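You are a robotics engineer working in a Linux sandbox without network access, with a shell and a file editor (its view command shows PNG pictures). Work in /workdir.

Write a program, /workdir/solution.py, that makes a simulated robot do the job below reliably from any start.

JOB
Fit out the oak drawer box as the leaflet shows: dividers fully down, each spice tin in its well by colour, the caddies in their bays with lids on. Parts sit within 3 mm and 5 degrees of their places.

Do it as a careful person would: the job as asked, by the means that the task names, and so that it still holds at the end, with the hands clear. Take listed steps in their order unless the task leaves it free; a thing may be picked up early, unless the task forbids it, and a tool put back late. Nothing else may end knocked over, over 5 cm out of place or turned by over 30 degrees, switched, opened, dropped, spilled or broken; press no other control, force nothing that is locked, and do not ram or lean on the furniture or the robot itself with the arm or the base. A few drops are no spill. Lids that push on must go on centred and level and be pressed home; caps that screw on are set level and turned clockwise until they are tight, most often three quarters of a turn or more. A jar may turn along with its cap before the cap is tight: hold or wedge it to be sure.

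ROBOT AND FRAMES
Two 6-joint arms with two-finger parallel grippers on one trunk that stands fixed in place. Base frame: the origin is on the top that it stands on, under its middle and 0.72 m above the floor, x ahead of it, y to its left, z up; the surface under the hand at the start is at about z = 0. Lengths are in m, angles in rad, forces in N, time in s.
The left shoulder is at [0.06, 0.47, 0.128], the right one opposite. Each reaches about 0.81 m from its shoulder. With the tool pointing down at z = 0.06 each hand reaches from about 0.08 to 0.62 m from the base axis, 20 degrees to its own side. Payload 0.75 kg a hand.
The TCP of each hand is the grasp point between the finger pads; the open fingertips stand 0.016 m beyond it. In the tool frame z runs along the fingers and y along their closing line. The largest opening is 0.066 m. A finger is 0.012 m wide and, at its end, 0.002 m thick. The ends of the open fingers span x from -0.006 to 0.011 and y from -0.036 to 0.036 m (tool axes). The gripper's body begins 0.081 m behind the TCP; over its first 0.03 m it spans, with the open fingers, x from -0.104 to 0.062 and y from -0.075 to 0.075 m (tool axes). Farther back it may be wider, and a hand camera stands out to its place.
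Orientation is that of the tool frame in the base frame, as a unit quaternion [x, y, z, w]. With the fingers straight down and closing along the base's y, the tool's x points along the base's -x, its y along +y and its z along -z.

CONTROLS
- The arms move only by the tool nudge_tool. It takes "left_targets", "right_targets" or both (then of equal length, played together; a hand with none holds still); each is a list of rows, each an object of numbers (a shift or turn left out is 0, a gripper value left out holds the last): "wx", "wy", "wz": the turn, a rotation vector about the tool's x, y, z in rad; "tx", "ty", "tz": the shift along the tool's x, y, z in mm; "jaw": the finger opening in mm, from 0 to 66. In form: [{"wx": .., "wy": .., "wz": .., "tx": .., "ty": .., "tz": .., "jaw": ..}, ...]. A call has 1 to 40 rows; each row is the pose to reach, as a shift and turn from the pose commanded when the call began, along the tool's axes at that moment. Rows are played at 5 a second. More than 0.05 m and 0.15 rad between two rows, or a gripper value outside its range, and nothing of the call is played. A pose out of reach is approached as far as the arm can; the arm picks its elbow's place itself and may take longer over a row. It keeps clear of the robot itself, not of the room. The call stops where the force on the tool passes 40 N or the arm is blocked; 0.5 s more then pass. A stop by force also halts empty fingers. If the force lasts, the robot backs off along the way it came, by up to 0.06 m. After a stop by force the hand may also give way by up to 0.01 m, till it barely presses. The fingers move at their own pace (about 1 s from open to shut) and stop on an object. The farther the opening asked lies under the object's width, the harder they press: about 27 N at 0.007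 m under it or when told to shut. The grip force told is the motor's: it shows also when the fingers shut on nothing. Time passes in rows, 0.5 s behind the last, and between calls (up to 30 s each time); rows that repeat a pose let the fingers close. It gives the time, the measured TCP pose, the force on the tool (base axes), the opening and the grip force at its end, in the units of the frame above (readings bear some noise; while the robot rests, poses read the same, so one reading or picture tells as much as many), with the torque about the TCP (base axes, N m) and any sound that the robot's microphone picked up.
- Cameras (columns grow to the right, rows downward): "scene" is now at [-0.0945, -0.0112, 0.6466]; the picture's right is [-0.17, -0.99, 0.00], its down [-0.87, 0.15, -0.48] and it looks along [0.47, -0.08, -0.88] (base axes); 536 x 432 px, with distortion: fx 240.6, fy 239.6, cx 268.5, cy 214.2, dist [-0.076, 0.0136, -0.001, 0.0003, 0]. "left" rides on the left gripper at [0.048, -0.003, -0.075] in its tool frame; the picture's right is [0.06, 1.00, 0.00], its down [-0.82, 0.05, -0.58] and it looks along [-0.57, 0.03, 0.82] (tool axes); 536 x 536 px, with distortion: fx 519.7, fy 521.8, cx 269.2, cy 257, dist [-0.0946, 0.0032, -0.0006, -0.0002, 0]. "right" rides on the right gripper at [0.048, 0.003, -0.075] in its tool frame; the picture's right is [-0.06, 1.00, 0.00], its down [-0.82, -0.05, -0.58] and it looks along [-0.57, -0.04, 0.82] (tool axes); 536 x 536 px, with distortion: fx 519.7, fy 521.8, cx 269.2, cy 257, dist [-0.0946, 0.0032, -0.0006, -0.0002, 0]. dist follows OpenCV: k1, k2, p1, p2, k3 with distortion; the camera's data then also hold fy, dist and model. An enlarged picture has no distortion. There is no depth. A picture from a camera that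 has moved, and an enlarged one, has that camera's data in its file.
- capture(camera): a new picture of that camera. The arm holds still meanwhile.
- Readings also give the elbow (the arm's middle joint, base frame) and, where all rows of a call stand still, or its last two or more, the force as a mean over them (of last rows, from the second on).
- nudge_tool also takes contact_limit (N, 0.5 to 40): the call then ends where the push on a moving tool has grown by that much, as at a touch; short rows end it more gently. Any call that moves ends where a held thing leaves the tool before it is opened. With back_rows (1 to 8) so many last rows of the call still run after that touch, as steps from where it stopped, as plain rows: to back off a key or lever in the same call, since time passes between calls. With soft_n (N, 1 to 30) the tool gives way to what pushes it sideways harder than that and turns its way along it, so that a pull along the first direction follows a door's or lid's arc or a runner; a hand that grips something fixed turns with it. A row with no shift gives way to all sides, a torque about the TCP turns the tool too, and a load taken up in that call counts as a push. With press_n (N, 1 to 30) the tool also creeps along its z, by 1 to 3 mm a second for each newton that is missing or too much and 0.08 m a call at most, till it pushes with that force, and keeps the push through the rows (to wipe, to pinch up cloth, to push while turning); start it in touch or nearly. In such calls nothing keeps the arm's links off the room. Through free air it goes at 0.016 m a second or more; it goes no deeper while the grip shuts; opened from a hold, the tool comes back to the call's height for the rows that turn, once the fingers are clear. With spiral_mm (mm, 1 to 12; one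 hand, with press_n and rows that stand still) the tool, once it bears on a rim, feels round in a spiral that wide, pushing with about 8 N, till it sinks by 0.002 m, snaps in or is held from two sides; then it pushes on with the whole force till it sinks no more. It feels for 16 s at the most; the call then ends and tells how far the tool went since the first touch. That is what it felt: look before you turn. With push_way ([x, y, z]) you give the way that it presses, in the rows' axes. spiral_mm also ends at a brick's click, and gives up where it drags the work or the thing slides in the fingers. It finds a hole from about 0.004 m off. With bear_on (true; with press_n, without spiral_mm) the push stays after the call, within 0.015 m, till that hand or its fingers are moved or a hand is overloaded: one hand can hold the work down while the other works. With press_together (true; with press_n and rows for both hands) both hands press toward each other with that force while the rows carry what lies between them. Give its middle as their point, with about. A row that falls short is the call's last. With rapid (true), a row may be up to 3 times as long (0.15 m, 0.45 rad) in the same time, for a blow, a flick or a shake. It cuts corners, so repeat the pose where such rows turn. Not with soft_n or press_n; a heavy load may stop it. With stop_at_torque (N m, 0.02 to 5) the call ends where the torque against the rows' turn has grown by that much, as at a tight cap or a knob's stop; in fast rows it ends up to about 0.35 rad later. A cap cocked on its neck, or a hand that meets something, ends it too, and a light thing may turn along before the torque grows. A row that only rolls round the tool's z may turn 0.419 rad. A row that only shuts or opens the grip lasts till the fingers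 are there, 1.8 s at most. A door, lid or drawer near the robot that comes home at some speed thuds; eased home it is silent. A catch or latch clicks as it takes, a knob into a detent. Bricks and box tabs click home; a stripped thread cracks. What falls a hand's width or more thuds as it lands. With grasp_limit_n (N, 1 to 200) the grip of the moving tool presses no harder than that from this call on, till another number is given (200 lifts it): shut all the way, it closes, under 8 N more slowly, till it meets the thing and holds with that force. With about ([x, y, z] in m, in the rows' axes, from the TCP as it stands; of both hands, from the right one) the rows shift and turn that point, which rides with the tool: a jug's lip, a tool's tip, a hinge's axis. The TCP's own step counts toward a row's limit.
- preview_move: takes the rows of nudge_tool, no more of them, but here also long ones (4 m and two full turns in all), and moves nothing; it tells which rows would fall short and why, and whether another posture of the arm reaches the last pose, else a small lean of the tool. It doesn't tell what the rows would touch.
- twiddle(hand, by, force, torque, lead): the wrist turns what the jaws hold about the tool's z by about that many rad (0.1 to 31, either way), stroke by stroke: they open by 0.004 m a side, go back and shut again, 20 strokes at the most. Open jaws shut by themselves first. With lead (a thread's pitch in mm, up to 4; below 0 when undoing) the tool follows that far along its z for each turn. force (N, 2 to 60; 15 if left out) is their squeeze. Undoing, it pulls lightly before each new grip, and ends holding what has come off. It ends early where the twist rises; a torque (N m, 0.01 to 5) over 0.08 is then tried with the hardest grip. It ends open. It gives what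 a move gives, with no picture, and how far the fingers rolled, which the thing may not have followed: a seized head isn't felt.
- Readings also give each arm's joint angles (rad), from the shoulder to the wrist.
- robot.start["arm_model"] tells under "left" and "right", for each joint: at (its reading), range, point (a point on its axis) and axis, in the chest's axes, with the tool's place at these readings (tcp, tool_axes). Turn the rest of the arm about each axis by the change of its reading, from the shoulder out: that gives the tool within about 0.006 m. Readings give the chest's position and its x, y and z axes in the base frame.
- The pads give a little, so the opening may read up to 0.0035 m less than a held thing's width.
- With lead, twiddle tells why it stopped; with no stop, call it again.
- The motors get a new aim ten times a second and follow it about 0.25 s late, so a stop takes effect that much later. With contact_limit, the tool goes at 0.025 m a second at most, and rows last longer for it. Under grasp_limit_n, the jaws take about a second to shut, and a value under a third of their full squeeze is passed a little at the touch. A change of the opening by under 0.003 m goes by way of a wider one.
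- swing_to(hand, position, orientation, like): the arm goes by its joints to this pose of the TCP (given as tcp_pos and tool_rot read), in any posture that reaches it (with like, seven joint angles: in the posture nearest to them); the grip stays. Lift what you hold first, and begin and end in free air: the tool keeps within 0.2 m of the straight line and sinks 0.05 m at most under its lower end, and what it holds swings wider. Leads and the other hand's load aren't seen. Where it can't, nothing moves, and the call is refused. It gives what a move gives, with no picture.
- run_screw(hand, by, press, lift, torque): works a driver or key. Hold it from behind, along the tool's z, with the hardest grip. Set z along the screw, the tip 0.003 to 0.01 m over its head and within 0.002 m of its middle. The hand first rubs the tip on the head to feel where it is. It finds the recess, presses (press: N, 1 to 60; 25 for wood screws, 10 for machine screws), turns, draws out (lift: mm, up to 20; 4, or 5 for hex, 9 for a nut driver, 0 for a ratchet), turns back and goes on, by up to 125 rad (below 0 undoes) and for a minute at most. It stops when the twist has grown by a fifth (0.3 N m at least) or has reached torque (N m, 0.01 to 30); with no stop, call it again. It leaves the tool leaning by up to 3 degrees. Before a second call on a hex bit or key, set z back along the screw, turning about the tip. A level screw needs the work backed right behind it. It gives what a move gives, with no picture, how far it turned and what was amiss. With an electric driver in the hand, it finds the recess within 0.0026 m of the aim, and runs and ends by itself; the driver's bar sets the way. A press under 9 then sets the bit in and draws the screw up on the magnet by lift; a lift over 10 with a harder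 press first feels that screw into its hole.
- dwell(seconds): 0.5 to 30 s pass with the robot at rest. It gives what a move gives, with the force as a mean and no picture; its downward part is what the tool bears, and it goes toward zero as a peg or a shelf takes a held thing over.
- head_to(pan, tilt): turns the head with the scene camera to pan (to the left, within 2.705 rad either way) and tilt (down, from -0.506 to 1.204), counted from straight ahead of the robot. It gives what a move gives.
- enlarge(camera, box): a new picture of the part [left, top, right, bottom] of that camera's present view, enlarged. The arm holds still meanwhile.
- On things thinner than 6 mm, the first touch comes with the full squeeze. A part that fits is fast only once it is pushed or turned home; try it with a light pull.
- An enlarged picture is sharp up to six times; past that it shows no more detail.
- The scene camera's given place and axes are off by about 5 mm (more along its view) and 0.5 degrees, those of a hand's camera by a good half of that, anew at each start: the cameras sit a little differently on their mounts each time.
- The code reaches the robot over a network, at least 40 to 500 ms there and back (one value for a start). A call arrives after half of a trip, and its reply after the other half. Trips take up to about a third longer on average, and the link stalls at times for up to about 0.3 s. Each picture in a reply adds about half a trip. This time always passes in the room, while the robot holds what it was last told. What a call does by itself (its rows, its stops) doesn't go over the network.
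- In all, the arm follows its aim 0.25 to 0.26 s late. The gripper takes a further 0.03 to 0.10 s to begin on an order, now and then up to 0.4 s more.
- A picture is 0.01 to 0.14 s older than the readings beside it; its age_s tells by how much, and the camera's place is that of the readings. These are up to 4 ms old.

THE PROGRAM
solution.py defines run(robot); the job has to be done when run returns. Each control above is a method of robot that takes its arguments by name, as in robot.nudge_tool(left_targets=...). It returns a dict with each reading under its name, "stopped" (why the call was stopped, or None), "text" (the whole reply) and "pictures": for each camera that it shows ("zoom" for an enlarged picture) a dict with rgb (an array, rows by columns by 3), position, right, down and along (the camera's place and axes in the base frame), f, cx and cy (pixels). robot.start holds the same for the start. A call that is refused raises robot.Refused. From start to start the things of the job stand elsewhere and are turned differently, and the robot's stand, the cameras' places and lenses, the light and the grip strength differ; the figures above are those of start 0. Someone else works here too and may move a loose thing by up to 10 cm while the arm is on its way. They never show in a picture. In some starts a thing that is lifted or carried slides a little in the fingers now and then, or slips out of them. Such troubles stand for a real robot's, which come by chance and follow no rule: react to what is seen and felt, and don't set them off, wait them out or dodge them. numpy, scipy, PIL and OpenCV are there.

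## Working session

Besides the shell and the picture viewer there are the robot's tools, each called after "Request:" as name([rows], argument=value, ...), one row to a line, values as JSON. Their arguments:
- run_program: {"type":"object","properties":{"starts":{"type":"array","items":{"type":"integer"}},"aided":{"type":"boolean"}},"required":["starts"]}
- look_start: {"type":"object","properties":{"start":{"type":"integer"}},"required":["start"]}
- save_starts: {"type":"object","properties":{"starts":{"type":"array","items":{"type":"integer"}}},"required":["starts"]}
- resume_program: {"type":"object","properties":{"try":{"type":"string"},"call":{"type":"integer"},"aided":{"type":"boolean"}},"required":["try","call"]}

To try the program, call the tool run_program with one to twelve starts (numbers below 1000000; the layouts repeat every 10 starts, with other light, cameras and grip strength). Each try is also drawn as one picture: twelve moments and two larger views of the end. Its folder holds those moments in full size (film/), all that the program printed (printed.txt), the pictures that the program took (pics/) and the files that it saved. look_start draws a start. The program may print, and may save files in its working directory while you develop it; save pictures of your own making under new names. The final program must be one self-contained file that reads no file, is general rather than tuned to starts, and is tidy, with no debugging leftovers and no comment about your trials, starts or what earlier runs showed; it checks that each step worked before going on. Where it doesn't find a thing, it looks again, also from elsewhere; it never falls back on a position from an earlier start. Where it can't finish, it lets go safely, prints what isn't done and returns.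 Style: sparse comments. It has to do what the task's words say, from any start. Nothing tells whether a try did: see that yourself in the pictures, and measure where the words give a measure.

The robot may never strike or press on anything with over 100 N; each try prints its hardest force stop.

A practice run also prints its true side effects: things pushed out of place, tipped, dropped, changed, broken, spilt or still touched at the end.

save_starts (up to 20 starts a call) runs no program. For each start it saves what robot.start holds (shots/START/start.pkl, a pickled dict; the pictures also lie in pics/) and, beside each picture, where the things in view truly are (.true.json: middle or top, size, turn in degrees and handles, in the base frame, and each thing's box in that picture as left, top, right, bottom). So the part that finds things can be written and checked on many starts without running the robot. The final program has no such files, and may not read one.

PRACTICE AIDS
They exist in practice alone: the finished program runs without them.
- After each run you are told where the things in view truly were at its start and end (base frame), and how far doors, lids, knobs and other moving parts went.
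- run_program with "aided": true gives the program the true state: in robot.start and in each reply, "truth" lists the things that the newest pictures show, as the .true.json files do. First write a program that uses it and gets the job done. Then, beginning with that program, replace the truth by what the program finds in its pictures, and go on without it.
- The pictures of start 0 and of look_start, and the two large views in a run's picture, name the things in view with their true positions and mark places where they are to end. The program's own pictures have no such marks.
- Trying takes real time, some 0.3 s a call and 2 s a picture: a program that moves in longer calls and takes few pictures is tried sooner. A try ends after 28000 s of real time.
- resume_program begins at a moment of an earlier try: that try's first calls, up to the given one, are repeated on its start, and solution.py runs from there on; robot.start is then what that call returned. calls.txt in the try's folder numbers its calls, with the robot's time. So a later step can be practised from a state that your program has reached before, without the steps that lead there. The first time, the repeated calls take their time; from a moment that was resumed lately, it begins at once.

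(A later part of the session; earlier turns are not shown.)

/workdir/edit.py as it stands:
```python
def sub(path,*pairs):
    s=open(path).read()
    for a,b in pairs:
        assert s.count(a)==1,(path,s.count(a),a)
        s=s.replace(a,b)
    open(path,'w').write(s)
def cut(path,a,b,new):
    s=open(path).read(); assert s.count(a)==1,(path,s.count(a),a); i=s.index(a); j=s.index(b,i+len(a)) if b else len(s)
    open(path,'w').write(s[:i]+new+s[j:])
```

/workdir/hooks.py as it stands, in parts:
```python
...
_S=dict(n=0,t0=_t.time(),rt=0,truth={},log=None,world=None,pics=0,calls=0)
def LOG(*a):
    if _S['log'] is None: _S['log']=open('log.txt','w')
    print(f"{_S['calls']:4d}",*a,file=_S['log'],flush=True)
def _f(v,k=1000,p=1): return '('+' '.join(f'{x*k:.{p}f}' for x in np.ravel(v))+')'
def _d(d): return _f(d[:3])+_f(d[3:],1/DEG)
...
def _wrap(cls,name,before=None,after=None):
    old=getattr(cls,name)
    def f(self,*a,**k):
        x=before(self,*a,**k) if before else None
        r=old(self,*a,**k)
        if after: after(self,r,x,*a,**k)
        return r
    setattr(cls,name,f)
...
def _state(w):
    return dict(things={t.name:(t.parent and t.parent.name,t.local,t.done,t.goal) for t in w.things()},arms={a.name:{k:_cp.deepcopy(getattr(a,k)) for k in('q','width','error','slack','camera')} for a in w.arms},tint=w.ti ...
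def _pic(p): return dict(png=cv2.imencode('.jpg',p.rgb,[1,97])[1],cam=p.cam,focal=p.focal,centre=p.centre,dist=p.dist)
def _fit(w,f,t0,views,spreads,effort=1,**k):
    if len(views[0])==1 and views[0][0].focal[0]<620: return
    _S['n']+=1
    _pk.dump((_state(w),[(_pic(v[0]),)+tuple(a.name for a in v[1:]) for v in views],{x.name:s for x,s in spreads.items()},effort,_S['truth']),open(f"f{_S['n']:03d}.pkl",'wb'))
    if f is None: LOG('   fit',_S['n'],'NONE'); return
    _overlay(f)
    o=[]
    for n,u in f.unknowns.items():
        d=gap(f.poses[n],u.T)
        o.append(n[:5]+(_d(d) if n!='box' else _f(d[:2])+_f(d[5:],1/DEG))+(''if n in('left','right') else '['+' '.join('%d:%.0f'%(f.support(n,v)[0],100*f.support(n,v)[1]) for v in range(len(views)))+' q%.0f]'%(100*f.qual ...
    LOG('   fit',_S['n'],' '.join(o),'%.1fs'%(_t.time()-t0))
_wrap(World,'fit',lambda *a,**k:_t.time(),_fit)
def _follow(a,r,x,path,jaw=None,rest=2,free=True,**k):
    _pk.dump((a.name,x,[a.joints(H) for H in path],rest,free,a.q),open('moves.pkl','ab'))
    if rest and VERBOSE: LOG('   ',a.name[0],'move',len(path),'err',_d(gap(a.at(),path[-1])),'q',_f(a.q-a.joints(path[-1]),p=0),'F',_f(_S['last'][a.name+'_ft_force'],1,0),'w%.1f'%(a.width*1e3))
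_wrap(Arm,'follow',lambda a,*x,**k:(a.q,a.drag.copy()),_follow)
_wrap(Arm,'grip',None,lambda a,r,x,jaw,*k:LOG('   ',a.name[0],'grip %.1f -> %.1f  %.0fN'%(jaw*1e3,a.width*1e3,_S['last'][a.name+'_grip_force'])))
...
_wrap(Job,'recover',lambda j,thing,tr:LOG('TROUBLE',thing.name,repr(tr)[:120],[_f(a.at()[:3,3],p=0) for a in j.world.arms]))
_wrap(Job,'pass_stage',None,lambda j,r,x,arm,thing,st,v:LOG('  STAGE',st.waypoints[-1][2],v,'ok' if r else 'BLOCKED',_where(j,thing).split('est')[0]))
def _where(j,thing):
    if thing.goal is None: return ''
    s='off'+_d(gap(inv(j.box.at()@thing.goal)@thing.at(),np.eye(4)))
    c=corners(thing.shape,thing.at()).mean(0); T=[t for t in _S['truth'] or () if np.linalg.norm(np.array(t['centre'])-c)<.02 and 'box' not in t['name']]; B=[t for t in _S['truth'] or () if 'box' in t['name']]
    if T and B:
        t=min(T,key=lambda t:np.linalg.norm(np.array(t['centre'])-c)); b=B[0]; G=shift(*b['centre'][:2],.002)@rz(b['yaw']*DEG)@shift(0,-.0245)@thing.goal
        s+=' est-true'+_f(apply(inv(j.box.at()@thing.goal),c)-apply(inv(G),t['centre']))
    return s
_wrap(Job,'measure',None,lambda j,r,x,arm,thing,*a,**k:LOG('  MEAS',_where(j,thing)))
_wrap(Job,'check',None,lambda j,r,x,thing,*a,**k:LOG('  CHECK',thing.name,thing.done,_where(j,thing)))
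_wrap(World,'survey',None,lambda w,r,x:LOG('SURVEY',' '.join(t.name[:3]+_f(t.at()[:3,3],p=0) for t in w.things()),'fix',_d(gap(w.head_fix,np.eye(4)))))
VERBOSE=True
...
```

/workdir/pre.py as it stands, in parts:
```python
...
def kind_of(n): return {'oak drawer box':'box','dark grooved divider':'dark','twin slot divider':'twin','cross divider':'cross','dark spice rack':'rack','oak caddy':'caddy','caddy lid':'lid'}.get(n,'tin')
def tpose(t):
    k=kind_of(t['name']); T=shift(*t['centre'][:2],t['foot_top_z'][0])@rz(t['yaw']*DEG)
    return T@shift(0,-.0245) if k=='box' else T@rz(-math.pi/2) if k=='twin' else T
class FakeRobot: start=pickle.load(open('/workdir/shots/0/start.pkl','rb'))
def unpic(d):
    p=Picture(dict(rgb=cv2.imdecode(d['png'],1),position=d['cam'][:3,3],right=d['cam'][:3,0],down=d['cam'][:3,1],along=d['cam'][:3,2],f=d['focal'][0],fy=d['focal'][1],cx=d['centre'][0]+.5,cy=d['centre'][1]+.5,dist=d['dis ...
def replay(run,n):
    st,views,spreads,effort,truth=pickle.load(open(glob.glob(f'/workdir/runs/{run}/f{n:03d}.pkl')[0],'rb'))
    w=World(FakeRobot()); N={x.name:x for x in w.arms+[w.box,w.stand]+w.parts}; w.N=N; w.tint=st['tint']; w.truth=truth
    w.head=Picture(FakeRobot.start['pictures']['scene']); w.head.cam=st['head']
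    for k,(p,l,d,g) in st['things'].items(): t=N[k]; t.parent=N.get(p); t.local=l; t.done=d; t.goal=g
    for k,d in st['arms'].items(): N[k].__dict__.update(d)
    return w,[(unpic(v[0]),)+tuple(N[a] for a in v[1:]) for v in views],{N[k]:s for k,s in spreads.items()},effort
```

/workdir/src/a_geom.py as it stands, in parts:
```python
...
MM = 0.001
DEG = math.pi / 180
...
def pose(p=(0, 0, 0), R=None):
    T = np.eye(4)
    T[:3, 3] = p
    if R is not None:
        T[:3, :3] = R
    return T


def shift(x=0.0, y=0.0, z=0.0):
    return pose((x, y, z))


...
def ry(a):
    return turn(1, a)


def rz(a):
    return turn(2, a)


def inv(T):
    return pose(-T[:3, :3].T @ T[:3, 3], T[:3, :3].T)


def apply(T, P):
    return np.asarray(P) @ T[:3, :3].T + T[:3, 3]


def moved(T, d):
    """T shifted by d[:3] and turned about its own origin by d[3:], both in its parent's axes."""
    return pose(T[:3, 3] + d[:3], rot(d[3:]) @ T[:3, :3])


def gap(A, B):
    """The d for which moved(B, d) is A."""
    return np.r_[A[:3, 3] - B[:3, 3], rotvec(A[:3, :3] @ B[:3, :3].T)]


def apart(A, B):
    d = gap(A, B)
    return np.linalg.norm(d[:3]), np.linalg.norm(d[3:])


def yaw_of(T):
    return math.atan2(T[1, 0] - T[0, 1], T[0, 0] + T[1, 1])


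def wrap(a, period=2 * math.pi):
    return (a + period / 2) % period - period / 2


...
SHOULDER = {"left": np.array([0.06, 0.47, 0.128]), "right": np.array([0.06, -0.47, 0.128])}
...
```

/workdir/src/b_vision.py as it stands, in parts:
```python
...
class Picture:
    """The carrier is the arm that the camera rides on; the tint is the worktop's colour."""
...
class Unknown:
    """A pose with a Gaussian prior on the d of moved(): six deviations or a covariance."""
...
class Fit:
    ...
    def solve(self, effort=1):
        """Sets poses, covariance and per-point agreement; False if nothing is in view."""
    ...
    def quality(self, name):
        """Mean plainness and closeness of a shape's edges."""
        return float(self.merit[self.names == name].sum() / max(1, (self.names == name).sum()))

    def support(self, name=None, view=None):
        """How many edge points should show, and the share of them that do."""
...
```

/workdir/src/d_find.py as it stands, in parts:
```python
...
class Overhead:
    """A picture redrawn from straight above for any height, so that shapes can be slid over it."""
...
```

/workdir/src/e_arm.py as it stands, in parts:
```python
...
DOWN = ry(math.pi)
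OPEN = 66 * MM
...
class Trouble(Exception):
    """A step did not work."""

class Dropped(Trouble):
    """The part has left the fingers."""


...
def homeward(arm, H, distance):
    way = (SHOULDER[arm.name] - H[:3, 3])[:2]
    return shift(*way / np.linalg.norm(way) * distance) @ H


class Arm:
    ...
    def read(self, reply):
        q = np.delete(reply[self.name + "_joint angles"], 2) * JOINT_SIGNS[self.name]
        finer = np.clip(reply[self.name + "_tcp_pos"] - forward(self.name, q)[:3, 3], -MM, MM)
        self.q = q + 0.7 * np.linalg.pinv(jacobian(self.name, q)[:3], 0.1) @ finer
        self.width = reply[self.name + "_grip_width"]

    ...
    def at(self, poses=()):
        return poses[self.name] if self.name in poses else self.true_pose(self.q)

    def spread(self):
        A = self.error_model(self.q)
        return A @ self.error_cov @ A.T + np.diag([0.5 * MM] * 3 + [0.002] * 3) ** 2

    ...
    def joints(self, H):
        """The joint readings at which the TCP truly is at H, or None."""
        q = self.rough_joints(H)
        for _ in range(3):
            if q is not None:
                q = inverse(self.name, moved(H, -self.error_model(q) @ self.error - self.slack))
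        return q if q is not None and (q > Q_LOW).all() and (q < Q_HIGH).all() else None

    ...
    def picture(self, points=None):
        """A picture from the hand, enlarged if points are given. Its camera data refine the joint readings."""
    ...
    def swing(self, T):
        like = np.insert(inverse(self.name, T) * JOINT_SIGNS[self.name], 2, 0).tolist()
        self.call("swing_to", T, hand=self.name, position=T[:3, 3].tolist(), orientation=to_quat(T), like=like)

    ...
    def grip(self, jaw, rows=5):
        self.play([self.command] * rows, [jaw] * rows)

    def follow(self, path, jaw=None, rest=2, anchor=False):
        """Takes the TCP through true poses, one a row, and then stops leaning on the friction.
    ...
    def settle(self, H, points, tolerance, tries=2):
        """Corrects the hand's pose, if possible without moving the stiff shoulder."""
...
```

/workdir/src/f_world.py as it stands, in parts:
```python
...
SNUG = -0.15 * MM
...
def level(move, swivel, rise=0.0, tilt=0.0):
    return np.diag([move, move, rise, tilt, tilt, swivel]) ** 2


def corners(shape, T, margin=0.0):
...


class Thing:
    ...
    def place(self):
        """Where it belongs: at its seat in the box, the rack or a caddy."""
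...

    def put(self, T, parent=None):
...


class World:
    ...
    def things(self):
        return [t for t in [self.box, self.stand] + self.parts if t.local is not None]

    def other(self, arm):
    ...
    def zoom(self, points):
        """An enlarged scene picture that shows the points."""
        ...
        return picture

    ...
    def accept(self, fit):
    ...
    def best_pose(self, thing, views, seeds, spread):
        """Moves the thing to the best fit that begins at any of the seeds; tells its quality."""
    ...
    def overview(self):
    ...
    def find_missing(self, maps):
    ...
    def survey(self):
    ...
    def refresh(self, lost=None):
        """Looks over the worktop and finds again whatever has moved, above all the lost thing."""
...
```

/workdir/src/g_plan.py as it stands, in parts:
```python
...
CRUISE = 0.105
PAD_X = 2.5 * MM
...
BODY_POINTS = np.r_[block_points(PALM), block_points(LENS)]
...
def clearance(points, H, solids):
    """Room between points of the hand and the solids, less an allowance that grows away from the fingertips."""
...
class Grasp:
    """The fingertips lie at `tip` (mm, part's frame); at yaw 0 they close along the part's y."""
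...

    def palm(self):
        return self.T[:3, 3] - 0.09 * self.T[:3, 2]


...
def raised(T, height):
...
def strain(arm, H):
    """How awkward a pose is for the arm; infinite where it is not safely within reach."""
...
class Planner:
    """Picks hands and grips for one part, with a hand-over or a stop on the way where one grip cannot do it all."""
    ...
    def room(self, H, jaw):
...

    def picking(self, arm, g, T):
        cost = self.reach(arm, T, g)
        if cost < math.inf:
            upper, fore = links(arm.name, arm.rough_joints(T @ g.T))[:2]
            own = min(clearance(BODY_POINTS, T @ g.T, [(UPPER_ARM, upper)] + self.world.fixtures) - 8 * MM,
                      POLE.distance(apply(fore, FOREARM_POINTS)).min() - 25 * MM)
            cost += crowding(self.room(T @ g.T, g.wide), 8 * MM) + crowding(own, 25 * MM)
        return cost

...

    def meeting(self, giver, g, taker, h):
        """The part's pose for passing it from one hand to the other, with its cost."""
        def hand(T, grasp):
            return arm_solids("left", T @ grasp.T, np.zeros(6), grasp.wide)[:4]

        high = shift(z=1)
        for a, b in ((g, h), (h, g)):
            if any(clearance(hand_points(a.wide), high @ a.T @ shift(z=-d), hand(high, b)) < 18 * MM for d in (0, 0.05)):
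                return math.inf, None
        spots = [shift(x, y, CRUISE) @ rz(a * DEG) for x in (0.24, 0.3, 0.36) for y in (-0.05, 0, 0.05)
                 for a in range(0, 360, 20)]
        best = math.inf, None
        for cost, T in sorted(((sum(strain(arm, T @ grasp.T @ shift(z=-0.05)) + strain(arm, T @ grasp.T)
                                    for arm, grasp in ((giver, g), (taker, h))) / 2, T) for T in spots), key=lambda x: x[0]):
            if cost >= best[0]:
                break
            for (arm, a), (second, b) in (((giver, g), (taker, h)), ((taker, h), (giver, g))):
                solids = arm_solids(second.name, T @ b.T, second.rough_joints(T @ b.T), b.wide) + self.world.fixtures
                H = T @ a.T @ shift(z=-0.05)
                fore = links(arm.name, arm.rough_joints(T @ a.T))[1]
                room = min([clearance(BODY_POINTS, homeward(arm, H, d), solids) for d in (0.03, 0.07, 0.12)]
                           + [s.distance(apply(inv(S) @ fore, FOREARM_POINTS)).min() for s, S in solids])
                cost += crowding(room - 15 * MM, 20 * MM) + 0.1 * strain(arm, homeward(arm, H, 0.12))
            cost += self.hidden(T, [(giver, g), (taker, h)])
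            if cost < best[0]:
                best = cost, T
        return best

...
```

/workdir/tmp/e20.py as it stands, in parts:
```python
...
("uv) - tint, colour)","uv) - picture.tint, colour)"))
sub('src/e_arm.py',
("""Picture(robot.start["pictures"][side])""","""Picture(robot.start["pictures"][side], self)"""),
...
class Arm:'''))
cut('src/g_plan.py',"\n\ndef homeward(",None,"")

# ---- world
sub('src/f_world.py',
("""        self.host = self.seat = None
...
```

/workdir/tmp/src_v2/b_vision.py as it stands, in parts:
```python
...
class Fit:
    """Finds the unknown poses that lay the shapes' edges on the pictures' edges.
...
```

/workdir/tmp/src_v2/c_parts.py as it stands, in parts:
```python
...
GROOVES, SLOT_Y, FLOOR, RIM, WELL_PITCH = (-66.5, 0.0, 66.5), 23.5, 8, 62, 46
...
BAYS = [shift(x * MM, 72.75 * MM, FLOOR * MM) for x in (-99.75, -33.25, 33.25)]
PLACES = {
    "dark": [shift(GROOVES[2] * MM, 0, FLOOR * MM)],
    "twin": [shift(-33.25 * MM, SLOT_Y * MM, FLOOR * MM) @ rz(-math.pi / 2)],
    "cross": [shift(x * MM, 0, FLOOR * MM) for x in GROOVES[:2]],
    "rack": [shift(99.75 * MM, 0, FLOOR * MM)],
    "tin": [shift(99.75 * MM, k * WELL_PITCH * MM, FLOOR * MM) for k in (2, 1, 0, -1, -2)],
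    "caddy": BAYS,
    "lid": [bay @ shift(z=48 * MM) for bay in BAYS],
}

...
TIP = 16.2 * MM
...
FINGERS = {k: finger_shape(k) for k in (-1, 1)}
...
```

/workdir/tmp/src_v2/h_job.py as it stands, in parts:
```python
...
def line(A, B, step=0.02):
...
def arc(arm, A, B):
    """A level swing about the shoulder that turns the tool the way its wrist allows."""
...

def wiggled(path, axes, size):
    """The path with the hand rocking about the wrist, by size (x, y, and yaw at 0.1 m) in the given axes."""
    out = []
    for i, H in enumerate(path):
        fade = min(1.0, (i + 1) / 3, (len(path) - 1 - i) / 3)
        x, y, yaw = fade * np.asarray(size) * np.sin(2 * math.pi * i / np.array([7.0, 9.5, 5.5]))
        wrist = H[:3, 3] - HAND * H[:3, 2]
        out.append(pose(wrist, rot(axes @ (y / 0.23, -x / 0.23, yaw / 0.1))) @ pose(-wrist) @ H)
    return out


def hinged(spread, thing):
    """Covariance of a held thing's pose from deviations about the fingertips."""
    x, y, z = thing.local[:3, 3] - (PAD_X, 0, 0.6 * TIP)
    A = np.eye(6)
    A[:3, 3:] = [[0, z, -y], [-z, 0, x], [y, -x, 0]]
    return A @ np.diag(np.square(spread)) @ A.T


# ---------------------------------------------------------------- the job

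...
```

```bash
cd /workdir && cat > tmp/e21.py <<'EOF'
from edit import *
sub('src/f_world.py',
("""        return [t for t in [self.box, self.stand] + self.parts if t.local is not None]
""","""        known = [t for t in [self.box, self.stand] + self.parts if t.local is not None]
        return [t for t in known if t.parent is not self.box or self.box in known]

    def held(self, arm):
        return next((t for t in self.parts if t.parent is arm), None)
"""))
cut('src/h_job.py',"def wiggled(","def hinged(","")
cut('src/h_job.py',"# ---------------------------------------------------------------- the job",None,'''# A part goes in by stages, each past a gate: the height (mm) at which it could catch on an edge.
# Waypoints are offsets from its place in the box's axes: x, y, z in mm and a tilt in degrees.
# It passes one edge with room to spare, then leans on that side to pass the opposite one.
Stage = namedtuple("Stage", "gate waypoints look")


def stages(thing):
    kind = thing.kind
    if kind in ("dark", "cross"):
        k = 1 if thing.grasp.T[1, 3] > -5 * MM else -1
        route = [Stage(54, [(0, 1.2 * k, 61.2, 2.2 * k), (0, 1.2 * k, 53.5, 2.2 * k), (0, -1.8 * k, 53, 2.2 * k),
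                            (0, -1.8 * k, 46, 1.0 * k)], True)]
        route += [Stage(19.5, [(0, 0, 22, 0), (0, 0, 14, 0)], False)] * (kind == "cross")
    elif kind == "twin":
        route = [Stage(54, [(1.5, 0, 56.5, 0), (1.5, 0, 49, 0)], False),
                 Stage(40, [(-1.8, 0, 42.5, 0), (-1.8, 0, 35, 0)], True)]
    elif kind == "rack":
        route = [Stage(54, [(-3, 2.5, 62, 2.2), (-3, 2.5, 53.5, 2.2), (-3, -2.5, 53, 2.2), (-3, -2.5, 47, 0.5)], False),
                 Stage(40, [(3, 0, 43, 0), (3, 0, 34, 0)], True)]
    elif kind == "caddy":
        x = 3 * (thing.seat[0, 3] < GROOVES[0] * MM)
        route = [Stage(54, [(x, -3, 58, 0), (x, -3, 47, 0)], False), Stage(40, [(-x, 2.8, 43, 0), (-x, 2.8, 34, 0)], False)]
    elif kind == "tin":
        route = [Stage(22, [(0, 0, 24.5, 0), (0, 0, 17, 0)], False)]
    else:
        route = [Stage(6, [(0, 0, 8.5, 0), (0, 0, 1.5, 0)], True)]
    return route


# ---------------------------------------------------------------- the job

FINGERTIP = np.array([[0, 0, TIP]])
IN_HAND = np.array([1.5 * MM, 0.5 * MM, 1.5 * MM, 0.02, 0.04, 0.02])
PECKS = [(0, 0), (0, 0), (0.9, 0.9), (-0.9, -0.9), (0.9, -0.9), (-0.9, 0.9)]


class Job:
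    def __init__(self, robot):
        self.world = World(robot)
        self.box = self.world.box

    def travel(self, arm, B, jaw=None, rest=2):
        """Up to cruising height, across, and down to B."""
        held = self.world.held(arm)
        low = corners(held.shape, held.local) if held else FINGERTIP
        A = arm.at()
        up, over = [raised(T, max(0.0, CRUISE - 0.01 - apply(T, low)[:, 2].min())) for T in (A, B)]
        arm.follow(line(A, up, 0.012) + arc(arm, up, over) + line(over, B, 0.012), jaw, rest, rest == 2)

    def park(self, arm):
        """Out of the way, with the hand camera on the box."""
        p = np.array([0.24, SHOULDER[arm.name][1], 0.27])
        bearing = math.atan2(*(self.box.at()[:3, 3] - p)[1::-1])
        H = shift(*p) @ rz(bearing) @ DOWN @ ry(-0.35)
        if max(apart(arm.at(), H)) > 0.05:
            self.travel(arm, H, rest=1)
        if arm.jaw < OPEN and not self.world.held(arm):
            arm.grip(OPEN, 2)

    def calibrate(self, arm):
        """Finds where the hand camera sits and how the joints are off, from a few views of the box."""
        centre = self.box.at()[:3, 3] + (0, 0, 0.03)
        bearing = math.atan2(*(centre - SHOULDER[arm.name])[1::-1])
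        side = math.copysign(1, SHOULDER[arm.name][1])
        shots = []
        for swivel, pitch, jaw in ((-0.6, 0.3, OPEN), (0.0, 0.1, 0.05), (0.6, 0.3, OPEN)):
            for lean, distance in ((0, 0.3), (0.1, 0.32), (0.2, 0.34), (0.3, 0.4)):
                R = rz(bearing + side * swivel) @ DOWN @ ry(-pitch - lean)
                H = shift(*centre) @ R @ pose(-distance * arm.camera[:3, 2] - arm.camera[:3, 3])
                if strain(arm, H) < 0.3:
                    self.travel(arm, raised(H, max(0.0, 0.13 - H[2, 3])), jaw)
                    shots.append((arm.picture(), arm.q, arm.width))
                    break

        def fingers(width):
            return lambda p: [("finger", FINGERS[k], inv(p["camera"]) @ shift(y=k * width / 2), SNUG) for k in (-1, 1)]

        fit = Fit({"camera": Unknown(arm.camera, [2 * MM] * 3 + [0.004] * 3)}, [(p, fingers(w)) for p, _, w in shots])
        if fit.solve(2):
            arm.camera = fit.poses["camera"]
        good = 0
        for picture, arm.q, arm.width in shots:
            fit = self.world.fit([picture], {arm: arm.spread()}, 3 if good else 8)
            if fit and fit.support()[1] > 0.55:
                self.world.accept(fit)
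                good += 1
        self.park(arm)
        return good >= 2

    def look_around(self):
        """Looks for missing things through the hand cameras, and from the head with the arms elsewhere."""
        world = self.world
        for bearing in (-75, -35, 5, 40):
            for arm in world.arms:
                if any(t.local is None for t in world.parts if t not in world.dividers) and not world.held(arm):
                    outward = math.copysign(1, SHOULDER[arm.name][1])
                    self.travel(arm, shift(*SHOULDER[arm.name][:2], 0.26) @ rz(outward * bearing * DEG) @ shift(0.2) @ DOWN)
                    world.find_missing([Overhead(arm.picture())])
                    world.find_missing(world.overview())
        for arm in world.arms:
            self.park(arm)

    def pick(self, arm, thing, grasp):
        world = self.world
        H = thing.at() @ grasp.T
        above = raised(H, max(0.03, 0.1 - H[2, 3]))
        view = shift(*(above[:3, :3] @ (0.025, 0, -0.03))[:2]) @ above
        if strain(arm, view) == math.inf or clearance(BODY_POINTS, view, world.fixtures) < 0.02:
            view = above
        self.travel(arm, view, OPEN)
        others = sorted((t for t in world.things() if t.parent is None and t not in (thing, self.box, world.stand)),
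                        key=lambda t: apart(t.at(), H)[0])[:3]
        fit = world.fit([arm.picture()], {arm: arm.spread(), **{t: t.spread for t in [thing] + others}}, 2)
        if not fit or fit.quality(thing.name) < 0.4:
            raise Lost("it is not where it was")
        if thing.troubles % 2 == 0 and any(fit.support(t.name)[0] > 40 and fit.quality(t.name) < 0.25 for t in others):
            raise Trouble("something near it has moved")
        world.accept(fit)
        if thing.parent is None:
            thing.origin = thing.at()
        H = thing.at() @ grasp.T
        above, near = raised(H, above[2, 3] - H[2, 3]), raised(H, 0.03)
        arm.follow(line(arm.at(), above) + line(above, near), grasp.wide)
        arm.settle(near, FINGERTIP, 2 * MM)
        arm.follow(line(near, H, 0.008))
        self.close(arm, thing, grasp)

    def close(self, arm, thing, grasp):
        T = thing.at()
        if apart(arm.at(), T @ grasp.T)[0] > 7 * MM:
            raise Trouble("the fingers met something")
        arm.settle(T @ grasp.T, FINGERTIP, 1.2 * MM, 3)
        arm.grip(max(0.0, grasp.width - 12 * MM), 3)
        if not grasp.holds(arm):
            raise Trouble("the grip missed")
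        d = gap(inv(arm.at()) @ T @ grasp.T, np.eye(4)) * (1, 0, 1, 0, 1, 0)
        thing.parent, thing.local = arm, moved(np.eye(4), d) @ inv(grasp.T)
        thing.grasp, thing.failures = copy.copy(grasp), 0

    def measure(self, arm, thing, place):
        """Finds hand, held part and box in the pictures of all three cameras."""
        world, other = self.world, self.world.other(arm)
        if arm.width < thing.grasp.width and not thing.grasp.holds(arm):
            raise Dropped("it has left the fingers")
        area = np.r_[corners(thing.shape, thing.at(), 0.04), corners(thing.shape, place, 0.04)]
        close_by = apart(other.at(), thing.at())[0] < 0.2
        views = [arm.picture(), world.zoom(area), other.picture(None if close_by else area)]
        before = thing.local
        for attempt, (slid, pushed, effort) in enumerate(((1, 1, 3), (4, 16, 10), (2, 4, 6))):
            if attempt == 2:
                seeds = [shift(PAD_X, 0, 0.6 * TIP + slide) @ ry(pitch * DEG) @ rz(yaw * DEG) @ shift(-PAD_X, 0, -0.6 * TIP)
                         @ before for pitch in range(-45, 46, 15) for slide in (-0.007, 0, 0.007) for yaw in (-12, 0, 12)]
                world.best_pose(thing, views[:2], seeds, lambda t: hinged(IN_HAND * 3, t))
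            spreads = {arm: arm.spread(), other: other.spread(), thing: hinged(IN_HAND * slid, thing),
                       self.box: level(0.3 * MM * pushed, 0.002 * pushed)}
            if thing.host in world.parts:
                spreads[thing.host] = level(0.4 * MM, 0.004)
            fit = world.fit(views, spreads, effort)
            if fit and fit.quality(thing.name) > 0.5 and (fit.support("box")[0] < 60 or fit.quality("box") > 0.45):
                world.accept(fit)
                thing.grasp.T = inv(thing.local)
                return
        thing.local = before
        thing.failures += 1
        raise Trouble("lost sight of it or of the box")

    def height(self, thing):
        """How far (mm) the part's highest end is above where it belongs."""
        feet = corners(thing.shape, np.eye(4))[:4]
        return (apply(thing.at(), feet) - apply(thing.place(), feet))[:, 2].max() / MM

    def waypoint(self, thing, x, y, z, tilt):
        axes = self.box.at()[:3, :3]
        return moved(thing.place(), np.r_[axes @ (x, y, z) * MM, axes[:, 0] * tilt * DEG]) @ inv(thing.local)

    def sink(self, arm, thing, H, target):
        """Pushes on gently while the part keeps going down."""
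        for extra in (2, 4):
            before = self.height(thing)
            if before < target:
                break
            arm.follow([raised(H, -extra * MM)])
            if self.height(thing) > before - 0.8:
                break

    def pass_stage(self, arm, thing, stage, peck):
        poses = [self.waypoint(thing, x + peck[0], y + peck[1], z, tilt) for x, y, z, tilt in stage.waypoints]
        aligned = raised(poses[0], max(0.0, arm.at()[2, 3] - poses[0][2, 3] - 4 * MM))
        arm.follow(line(arm.at(), aligned, 0.006) + line(aligned, poses[0], 0.008))
        arm.settle(poses[0], corners(thing.shape, thing.local)[:4], 1.2 * MM)
        arm.follow([H for A, B in zip(poses, poses[1:]) for H in line(A, B, 2 * MM)])
        if thing.kind not in ("tin", "lid"):
            self.sink(arm, thing, poses[-1], stage.gate - 3.5)
        if stage.look or self.height(thing) > stage.gate - 3.2:
            self.measure(arm, thing, thing.place())
        return self.height(thing) < stage.gate - 2

    def go_home(self, arm, thing):
        home = self.waypoint(thing, 0, 0, -2.5, 0)
        aligned = raised(home, max(0.0, arm.at()[2, 3] - home[2, 3] - 2 * MM))
        arm.follow(line(arm.at(), aligned, 0.003) + line(aligned, home, 0.005))
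        self.sink(arm, thing, home, 1.2)
        if thing.kind != "lid":
            self.measure(arm, thing, thing.place())
        return self.height(thing) < (1.8 if thing in self.world.dividers else 3)

    def lower_in(self, arm, thing):
        route = stages(thing)
        x, y, z, tilt = route[0].waypoints[0]
        self.travel(arm, self.waypoint(thing, x, y, 72 if thing.kind == "tin" else z + 12, tilt))
        self.measure(arm, thing, thing.place())
        if not Planner(self.world, thing).still_fits(arm):
            raise Trouble("it has shifted in the fingers")
        for stage in route:
            if not any(self.pass_stage(arm, thing, stage, peck) for peck in PECKS):
                thing.failures += 1
                raise Trouble("it did not go in")
        any(self.go_home(arm, thing) for _ in range(3))

    def set_down(self, arm, thing, T):
        self.travel(arm, raised(T, 0.025) @ inv(thing.local))
        try:
            self.measure(arm, thing, T)
        except Dropped:
            raise
        except Trouble:
            pass
        H = raised(T, -2 * MM) @ inv(thing.local)
        arm.follow(line(arm.at(), raised(H, 0.022), 0.006) + line(raised(H, 0.022), H, 0.005))
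        thing.stops += 1
        self.let_go(arm, thing, None)

    def let_go(self, arm, thing, parent):
        arm.follow([arm.at()], rest=0)
        thing.put(thing.at(), parent)
        thing.failures = 0
        arm.grip(thing.grasp.loose, 2)
        self.park(arm)

    def hand_over(self, thing, giver, meeting, taker, grasp):
        wide = thing.grasp.wide
        self.travel(giver, meeting @ inv(thing.local))
        view = meeting @ grasp.T @ shift(z=-0.05)
        wait = homeward(taker, view, 0.12)
        self.travel(taker, wait, OPEN)
        try:
            taker.follow(line(wait, view))
            self.measure(giver, thing, meeting)
            H = thing.at() @ grasp.T
            near = H @ shift(z=-0.035)
            taker.follow(line(taker.at(), near), grasp.wide)
            taker.follow(line(near, H, 0.008))
            self.close(taker, thing, grasp)
        finally:
            free = giver if thing.parent is taker else taker
            free.grip(wide, 3)
            A = free.at()
            B = A @ shift(z=-0.05)
            free.follow(line(A, B, 0.012) + line(B, homeward(free, B, 0.12)), rest=0)
            self.park(free)

    def press(self, thing):
        """Pushes down the higher end of a divider with shut fingers."""
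        arm, H = Planner(self.world, thing).pressing()
        self.travel(arm, raised(H, 0.02), 0.0)
        arm.settle(raised(H, 0.02), FINGERTIP, 1.5 * MM)
        arm.follow(line(raised(H, 0.02), raised(H, -0.008 - 0.7 * min(self.height(thing), 12) * MM), 0.003))
        self.park(arm)

    def check(self, things):
        """Looks whether the parts sit at their places."""
        world = self.world
        views = world.views(np.concatenate([corners(t.shape, t.at(), 0.05) for t in things]))
        for thing in things:
            thing.done = False
            for scale in (1, 4):
                spreads = {thing: level(0.7 * MM, 0.01, 2 * MM, 0.012), self.box: level(0.5 * MM, 0.003)}
                spreads = {x: s * scale ** 2 for x, s in spreads.items()}
                fit = world.fit(views, {**spreads, **{arm: arm.spread() for arm in world.arms}}, 2 * scale)
                if fit and fit.quality(thing.name) > 0.45:
                    world.accept(fit)
                    distance, angle = apart(thing.at(), thing.place())
                    thing.done = distance < 2.8 * MM and angle < 4 * DEG and self.height(thing) < 2.2
                    break
            if thing.done:
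                top = corners(thing.shape, thing.at())[4:].mean(0) - corners(thing.shape, thing.place())[4:].mean(0)
                swivel = wrap(yaw_of(thing.at()) - yaw_of(thing.place()))
                thing.put(moved(thing.place(), np.r_[top[:2], 0, 0, 0, swivel]), self.box)

    def open_goals(self, thing):
        world = self.world
        if thing.kind == "tin":
            goals = [(rack, inv(rack.seat) @ PLACES["tin"][world.tins.index(thing)]) for rack in [world.rack] if rack.done]
        elif thing.kind == "lid":
            goals = [(caddy, shift(z=48 * MM)) for caddy in world.caddies if caddy.done]
        else:
            goals = [(self.box, seat) for seat in PLACES[thing.kind]]
        taken = [t.at() for t in world.parts if t.done and t.kind == thing.kind]
        return [(host, seat) for host, seat in goals if all(apart(host.at() @ seat, T)[0] > 0.01 for T in taken)]

    def fit_part(self, thing):
        """Takes a part one step on: into its place, or into a better grip."""
        plan = Planner(self.world, thing).plan(self.open_goals(thing))
        arm, grasp = plan.first
        if thing.parent is not arm:
            self.pick(arm, thing, grasp)
        if plan.meeting is not None:
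            self.hand_over(thing, arm, plan.meeting, *plan.last)
            arm = plan.last[0]
        if plan.stop is not None:
            self.set_down(arm, thing, plan.stop)
        if plan.goal is not None:
            thing.host, thing.seat = plan.goal
            self.lower_in(arm, thing)
            self.let_go(arm, thing, self.box)
            self.check([thing])
            for _ in range(3):
                if not thing.done and thing in self.world.dividers and self.height(thing) < 18:
                    self.press(thing)
                    self.check([thing])

    def recover(self, thing, trouble):
        world = self.world
        if isinstance(trouble, Dropped):
            thing.put(thing.at())
        for arm in world.arms:
            if not world.held(arm) and arm.jaw < arm.width - MM:
                arm.grip(min(OPEN, arm.width + 8 * MM), 3)
            self.park(arm)
        world.refresh(thing if isinstance(trouble, Lost) and thing.local is not None else None)
        self.look_around()

    def complete(self, thing):
        trouble = None
        for _ in range(12):
            try:
                if trouble:
                    self.recover(thing, trouble)
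                    trouble = None
                if thing.done or thing.local is None or not self.open_goals(thing):
                    return
                self.fit_part(thing)
            except Trouble as new_trouble:
                trouble = new_trouble
                thing.troubles += 1
                print(f"{thing.name}: {trouble}")

    def begin(self):
        world = self.world
        for x, y in ((0.2, 0.517), (0.3, 0.55), (0.24, 0.45)):
            for arm in world.arms:
                arm.swing(shift(x, math.copysign(y, SHOULDER[arm.name][1]), 0.26) @ DOWN)
            try:
                world.survey()
                break
            except Trouble as trouble:
                print(trouble)
        else:
            raise Trouble("the kit was not found")
        for arm in world.arms:
            if not any(self.calibrate(arm) for _ in range(2)):
                raise Trouble(f"the {arm.name} hand camera did not make out the box")
        self.look_around()

    def fit_out(self):
        world = self.world
        for _ in range(3):
            for thing in world.parts:
                self.complete(thing)
                if thing in world.dividers and not thing.done:
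                    return
            for group in (world.tins, world.lids):
                if any(t.done for t in group):
                    self.check([t for t in group if t.done])
            if all(t.done for t in world.parts):
                return

    def finish(self):
        """Puts back whatever is still held and clears the hands."""
        for arm in self.world.arms:
            thing = self.world.held(arm)
            try:
                if thing:
                    self.set_down(arm, thing, thing.origin)
                elif self.box.local is not None:
                    self.park(arm)
            except Trouble as trouble:
                print(f"{arm.name} arm: {trouble}")


def run(robot):
    job = Job(robot)
    try:
        job.begin()
        job.fit_out()
    except Trouble as trouble:
        print(trouble)
    job.finish()
    left = [t.name for t in job.world.parts if not t.done]
    print("Not done: " + ", ".join(left) if left else "The drawer box is fitted out.")
''')
sub('src/e_arm.py',('''class Dropped(Trouble):''','''class Lost(Trouble):
    """The part is not where it was thought to be."""


class Dropped(Lost):'''))
sub('src/g_plan.py',
("""    def palm(self):""","""    def holds(self, arm):
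        return -4.2 * MM < arm.width - self.width < 5 * MM

    def palm(self):"""),
("""    def meeting(self, giver""",'''    def still_fits(self, arm):
        """Whether the part can reach its place as it now lies in the fingers."""
        H = self.thing.place() @ self.thing.grasp.T
        return self.room(H, self.thing.grasp.loose) > -1.5 * MM and arm.joints(raised(H, -6 * MM)) is not None

    def pressing(self):
        """A hand and its pose with shut fingertips on the higher end of a divider."""
        T = self.thing.at()
        y = 80 * np.clip(T[2, 1] / 0.01, -1, 1)
        options = [(arm, Grasp((0, y, 40), a, p, -22, 0)) for arm in self.world.arms for a in range(0, 360, 30)
                   for p in (0, -15, 15, -30)]
        cost, arm, g = min(((self.picking(arm, g, T) + g.cost, arm, g) for arm, g in options), key=lambda x: x[0])
        if cost == math.inf:
            raise Trouble("no way to press it")
        return arm, T @ g.T

    def meeting(self, giver'''))
sub('src/c_parts.py',("""    "lid": [bay @ shift(z=48 * MM) for bay in BAYS],
""",""))
EOF
python tmp/e21.py && ./build.sh
```

```text
1921 solution.py
```

```bash
cd /workdir && cat > tmp/e22.py <<'EOF'
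from edit import *
sub('src/g_plan.py',
("    def picking(self, arm, g, T):","    def picking(self, arm, g, T, shut=False):"),
("self.room(T @ g.T, g.wide), 8 * MM)","self.room(T @ g.T, 0.0 if shut else g.wide), 8 * MM)"),
("a, p, -22, 0)","a, p, 0, 0)"),("self.picking(arm, g, T) + g.cost, arm, g)","self.picking(arm, g, T, True) + g.cost, arm, g)"))
sub('hooks.py',
("t.done,t.goal)","t.done,t.host and t.host.name,t.seat,t.origin)"),
("dist=p.dist)","dist=p.dist,tint=p.tint,carrier=p.carrier and p.carrier.name)"),
("if len(views[0])==1 and views[0][0].focal[0]<620: return","if len(views)==1 and not views[0].carrier and views[0].focal[0]<620 or _S.get('quiet'): return"),
("[(_pic(v[0]),)+tuple(a.name for a in v[1:]) for v in views]","[_pic(v) for v in views]"),
("def _follow(a,r,x,path,jaw=None,rest=2,free=True,**k):\n    _pk.dump((a.name,x,[a.joints(H) for H in path],rest,free,a.q),open('moves.pkl','ab'))\n","def _follow(a,r,x,path,jaw=None,rest=2,anchor=False,**k):\n"),
("'move',len(path)","'MOVE' if anchor else 'move',len(path)"),
("lambda a,*x,**k:(a.q,a.drag.copy())","None"),
("LOG('  STAGE',st.waypoints[-1][2],v,","LOG('  STAGE',st.gate,'%.0f,%.0f'%v,"),
("if thing.goal is None: return ''","if thing.seat is None or thing.local is None: return ''"),
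("s='off'+_d(gap(inv(j.box.at()@thing.goal)@thing.at(),np.eye(4)))","B_=inv(j.box.at()); s='off'+_d(gap(B_@thing.at(),B_@thing.place()))"),
("@shift(0,-.0245)@thing.goal","@shift(0,-.0245)"),
("apply(inv(j.box.at()@thing.goal),c)","apply(B_,c)"),
("_wrap(Job,'check',None,lambda j,r,x,thing,*a,**k:LOG('  CHECK',thing.name,thing.done,_where(j,thing)))",
"""_wrap(Job,'check',None,lambda j,r,x,things:[LOG('  CHECK',t.name,t.done,_where(j,t)) for t in things])
_wrap(Job,'go_home',None,lambda j,r,x,arm,thing:LOG('  STAGE 0 0,0','ok' if r else 'BLOCKED'))
_wrap(Job,'press',lambda j,t:LOG('PRESS',t.name))
def _bp(w,r,x,thing,views,seeds,spread):
    _S['quiet']=False; LOG('  SEARCH',thing.name,len(seeds),'q%.2f'%r); w.fit(views,{thing:spread(thing)},0)
_wrap(World,'best_pose',lambda *a:_S.update(quiet=True),_bp)
def _truth(w):
    o=[]
    for t in _S['truth'] or ():
        d=min(np.linalg.norm(corners(x.shape,x.at()).mean(0)-t['centre']) for x in w.things())
        if d>.006 and 'box' not in t['name']: o.append(t['name']+_f(t['centre'],p=0)+_f(t['foot_top_z'],p=0)+'%.0f'%(d*1e3))
    return ' UNEXPLAINED '+' '.join(o) if o else ''
_wrap(World,'refresh',None,lambda w,r,x,lost=None:LOG('REFRESH',lost and lost.local is not None and _d(gap(lost.at(),np.eye(4))),'missing',[t.name for t in w.parts if t.local is None],_truth(w)))"""),
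("'fix',_d(gap(w.head_fix,np.eye(4)))))","'fix',_d(gap(w.head_fix,np.eye(4))),_truth(w)))"))
sub('pre.py',
("def unpic(d):","def unpic(d,N={}):"),("dist=d['dist'])); return p","dist=d['dist']),N.get(d.get('carrier'))); p.tint=d.get('tint',p.tint); return p"),
("(p,l,d,g) in","(p,l,d,h,s,o) in"),("t.goal=g","t.host=N.get(h); t.seat=s; t.origin=o"),
("[(unpic(v[0]),)+tuple(N[a] for a in v[1:]) for v in views]","[unpic(v,N) for v in views]"))
EOF
python tmp/e22.py && ./build.sh hooks.py && cat tmp/t16.py
```

```text
2015 solution.py
exec(open('/workdir/pre.py').read())
class Fake: start=pickle.load(open('shots/0/start.pkl','rb'))
def gs(hold):
    a,g=hold; tip=apply(g.T,[PAD_X,0,TIP])*1e3; return f"{a.name[0].upper()}({tip[0]:.0f},{tip[1]:.0f},{tip[2]:.0f}|{math.degrees(math.asin(g.T[2,0])):.0f})"
for s in map(int,sys.argv[1:]):
    L=pickle.load(open(f'runs/007_start{s}/log.pkl','rb')); w=World(Fake()); w.head=Picture(L['scene'])
    for t in L['truth']:
        k=kind_of(t['name']); c=[x for x in [w.box]+w.parts if x.local is None and x.kind==k and (k!='tin' or x.colour in t['name'])]
        if c: c[0].put(tpose(t))
    w.stand.put(w.dividers[0].at()@shift(-.06,0,-.006)); o=[]; t0=time.time()
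    used={}
    for t in w.parts:
        if t.local is None: continue
        i=used[t.kind]=used.get(t.kind,-1)+1
        goals=[PLACES['tin'][i]] if t.kind=='tin' else [g for g in PLACES[t.kind] if not any(x.done and apart(x.local,g)[0]<.002 for x in w.parts)]
        p=Planner(w,t); t1=time.time()
        try:
            P=p.plan(goals)
            if P.stop is not None:
                o.append(f"{gs(P.first)}STOP{(P.stop[:3,3]*100).round().astype(int)}{P.cost:.1f}"); t.put(P.stop); P=Planner(w,t).plan(goals,False)
            p.cost,a,T,b,goal,_=P
            if t.kind not in('tin','lid','rack') or p.cost>3: o.append(f"{t.name[:3]}:{gs(a)}"+('' if T is None else f">{gs(b)}@{yaw_of(T)/DEG:.0f}")+f"{p.cost:.1f}"+(f"[{time.time()-t1:.0f}s]" if time.time()-t1>3 else ''))
        except Trouble: o.append(t.name[:3]+':NONE'); goal=goals[0]
        t.parent=w.box; t.local=goal; t.done=True
    print(s,round(time.time()-t0),' '.join(o).replace('-0,','0,').replace('-0)','0)').replace('(0,0,','('))
```

```bash
cd /workdir && cat > tmp/t16.py <<'EOF'
exec(open('/workdir/pre.py').read())
def gs(hold):
    a,g=hold; tip=apply(g.T,[PAD_X,0,TIP])*1e3; return f"{a.name[0].upper()}({tip[0]:.0f},{tip[1]:.0f},{tip[2]:.0f}|{math.degrees(math.asin(g.T[2,0])):.0f})"
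def setup(s):
    L=pickle.load(open(f'runs/007_start{s}/log.pkl','rb')); j=Job(FakeRobot()); w=j.world; w.head=Picture(L['scene'])
    for t in L['truth']:
        k=kind_of(t['name']); c=[x for x in [w.box]+w.parts if x.local is None and x.kind==k and (k!='tin' or x.colour in t['name'])]
        if c: c[0].put(tpose(t))
    w.stand.put(w.dividers[0].at()@shift(-.06,0,-.006)); return j,w
for s in map(int,sys.argv[1:]):
    j,w=setup(s); o=[]; t0=time.time()
    for t in w.parts:
        if t.local is None: continue
        goals=j.open_goals(t); t1=time.time()
        if not goals: continue
        try:
            P=Planner(w,t).plan(goals)
            if P.stop is not None:
                o.append(f"{gs(P.first)}STOP{(P.stop[:3,3]*100).round().astype(int)}{P.cost:.1f}"); t.put(P.stop); t.stops=1; P=Planner(w,t).plan(goals)
            c,a,T,b,goal,_=P
            if t.kind not in('tin','lid','rack','caddy') or c>3.5: o.append(f"{t.name[:3]}:{gs(a)}"+('' if T is None else f">{gs(b)}@{yaw_of(T)/DEG:.0f}")+f"{c:.1f}"+(f"[{time.time()-t1:.0f}s]" if time.time()-t1>4 else ''))
        except Trouble: o.append(t.name[:3]+':NONE'); goal=goals[0]
        t.host,t.seat=goal; t.put(t.place(),w.box); t.done=True
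    print(s,round(time.time()-t0),' '.join(o).replace('-0,','0,').replace('-0)','0)').replace('(0,0,','(').replace(',15|','|'))
EOF
(python tmp/t16.py 20 21 22 23 24 > tmp/o1.txt 2>&1 & python tmp/t16.py 25 26 27 28 29 > tmp/o2.txt 2>&1; wait); cat tmp/o1.txt tmp/o2.txt
```

```text
20 30 dar:L(0,-100|20)>R(15|10)@1604.4 twi:L(0,-12|-20)2.0 cro:L(0,-12|-20)2.8 cro:L(0,-28|30)>R(0,46|10)@1604.1 L(43|-10)STOP[12 -6  0]2.7 L(43|-10)STOP[12  0  0]3.4
21 24 dar:L(0,-100|20)>R(15|10)@1604.5 twi:L(0,-12|-10)1.6 cro:L(0,-12|0)1.6 cro:L(0,-28|30)>R(0,46|10)@1604.1 L(43|0)STOP[ 8 10  0]3.3
22 18 dar:L(0,-64|20)4.4 twi:L(15|0)0.5 cro:L(15|0)1.0 cro:L(15|0)1.0
23 20 dar:L(0,-100|20)>R(15|10)@1604.5 twi:L(0,-12|0)0.7 cro:L(0,46|0)1.3 cro:L(15|-10)1.4
24 27 dar:L(0,-100|30)>R(15|0)@1803.9 twi:L(0,-56|0)>R(0,56|20)@1804.5 cro:L(0,46|-20)2.2 cro:L(0,46|30)2.1 L(43|0)STOP[12  6  0]2.6
25 35 dar:L(0,-46|-20)2.0 twi:L(0,82|10)>R(0,-12|20)@-204.6 cro:L(0,-28|-10)1.1 cro:L(0,-12|-20)0.8 L(43|-20)STOP[  8 -10   0]3.0 L(43|0)STOP[14 10  0]3.1 L(43|0)STOP[14 10  0]3.2
26 23 dar:R(0,-12|-30)3.8 twi:L(0,-12|-10)1.3 cro:L(0,-28|-10)2.0 cro:L(0,-46|30)>R(0,46|10)@1604.1 L(43|0)STOP[ 8 10  0]3.3
27 23 dar:L(0,-100|20)>R(15|10)@1604.5 twi:L(0,-12|-20)1.6 cro:L(15|-10)1.7 cro:L(0,-46|30)3.1 L(43|0)STOP[10  8  0]2.7
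28 40 dar:L(0,-12|-20)1.3 twi:L(0,82|10)>R(0,-12|20)@-204.6 cro:L(0,-46|-20)2.1 cro:L(0,-46|30)2.4 L(43|0)STOP[12  0  0]2.6 L(43|-20)STOP[12 -6  0]3.2 L(43|0)STOP[12  0  0]3.0
29 26 dar:L(0,-100|30)>R(15|0)@1804.5 twi:L(0,-12|0)0.6 cro:L(15|0)1.0 cro:L(15|0)0.9 R(0,-20,43|-30)STOP[  6 -12   0]3.6
```

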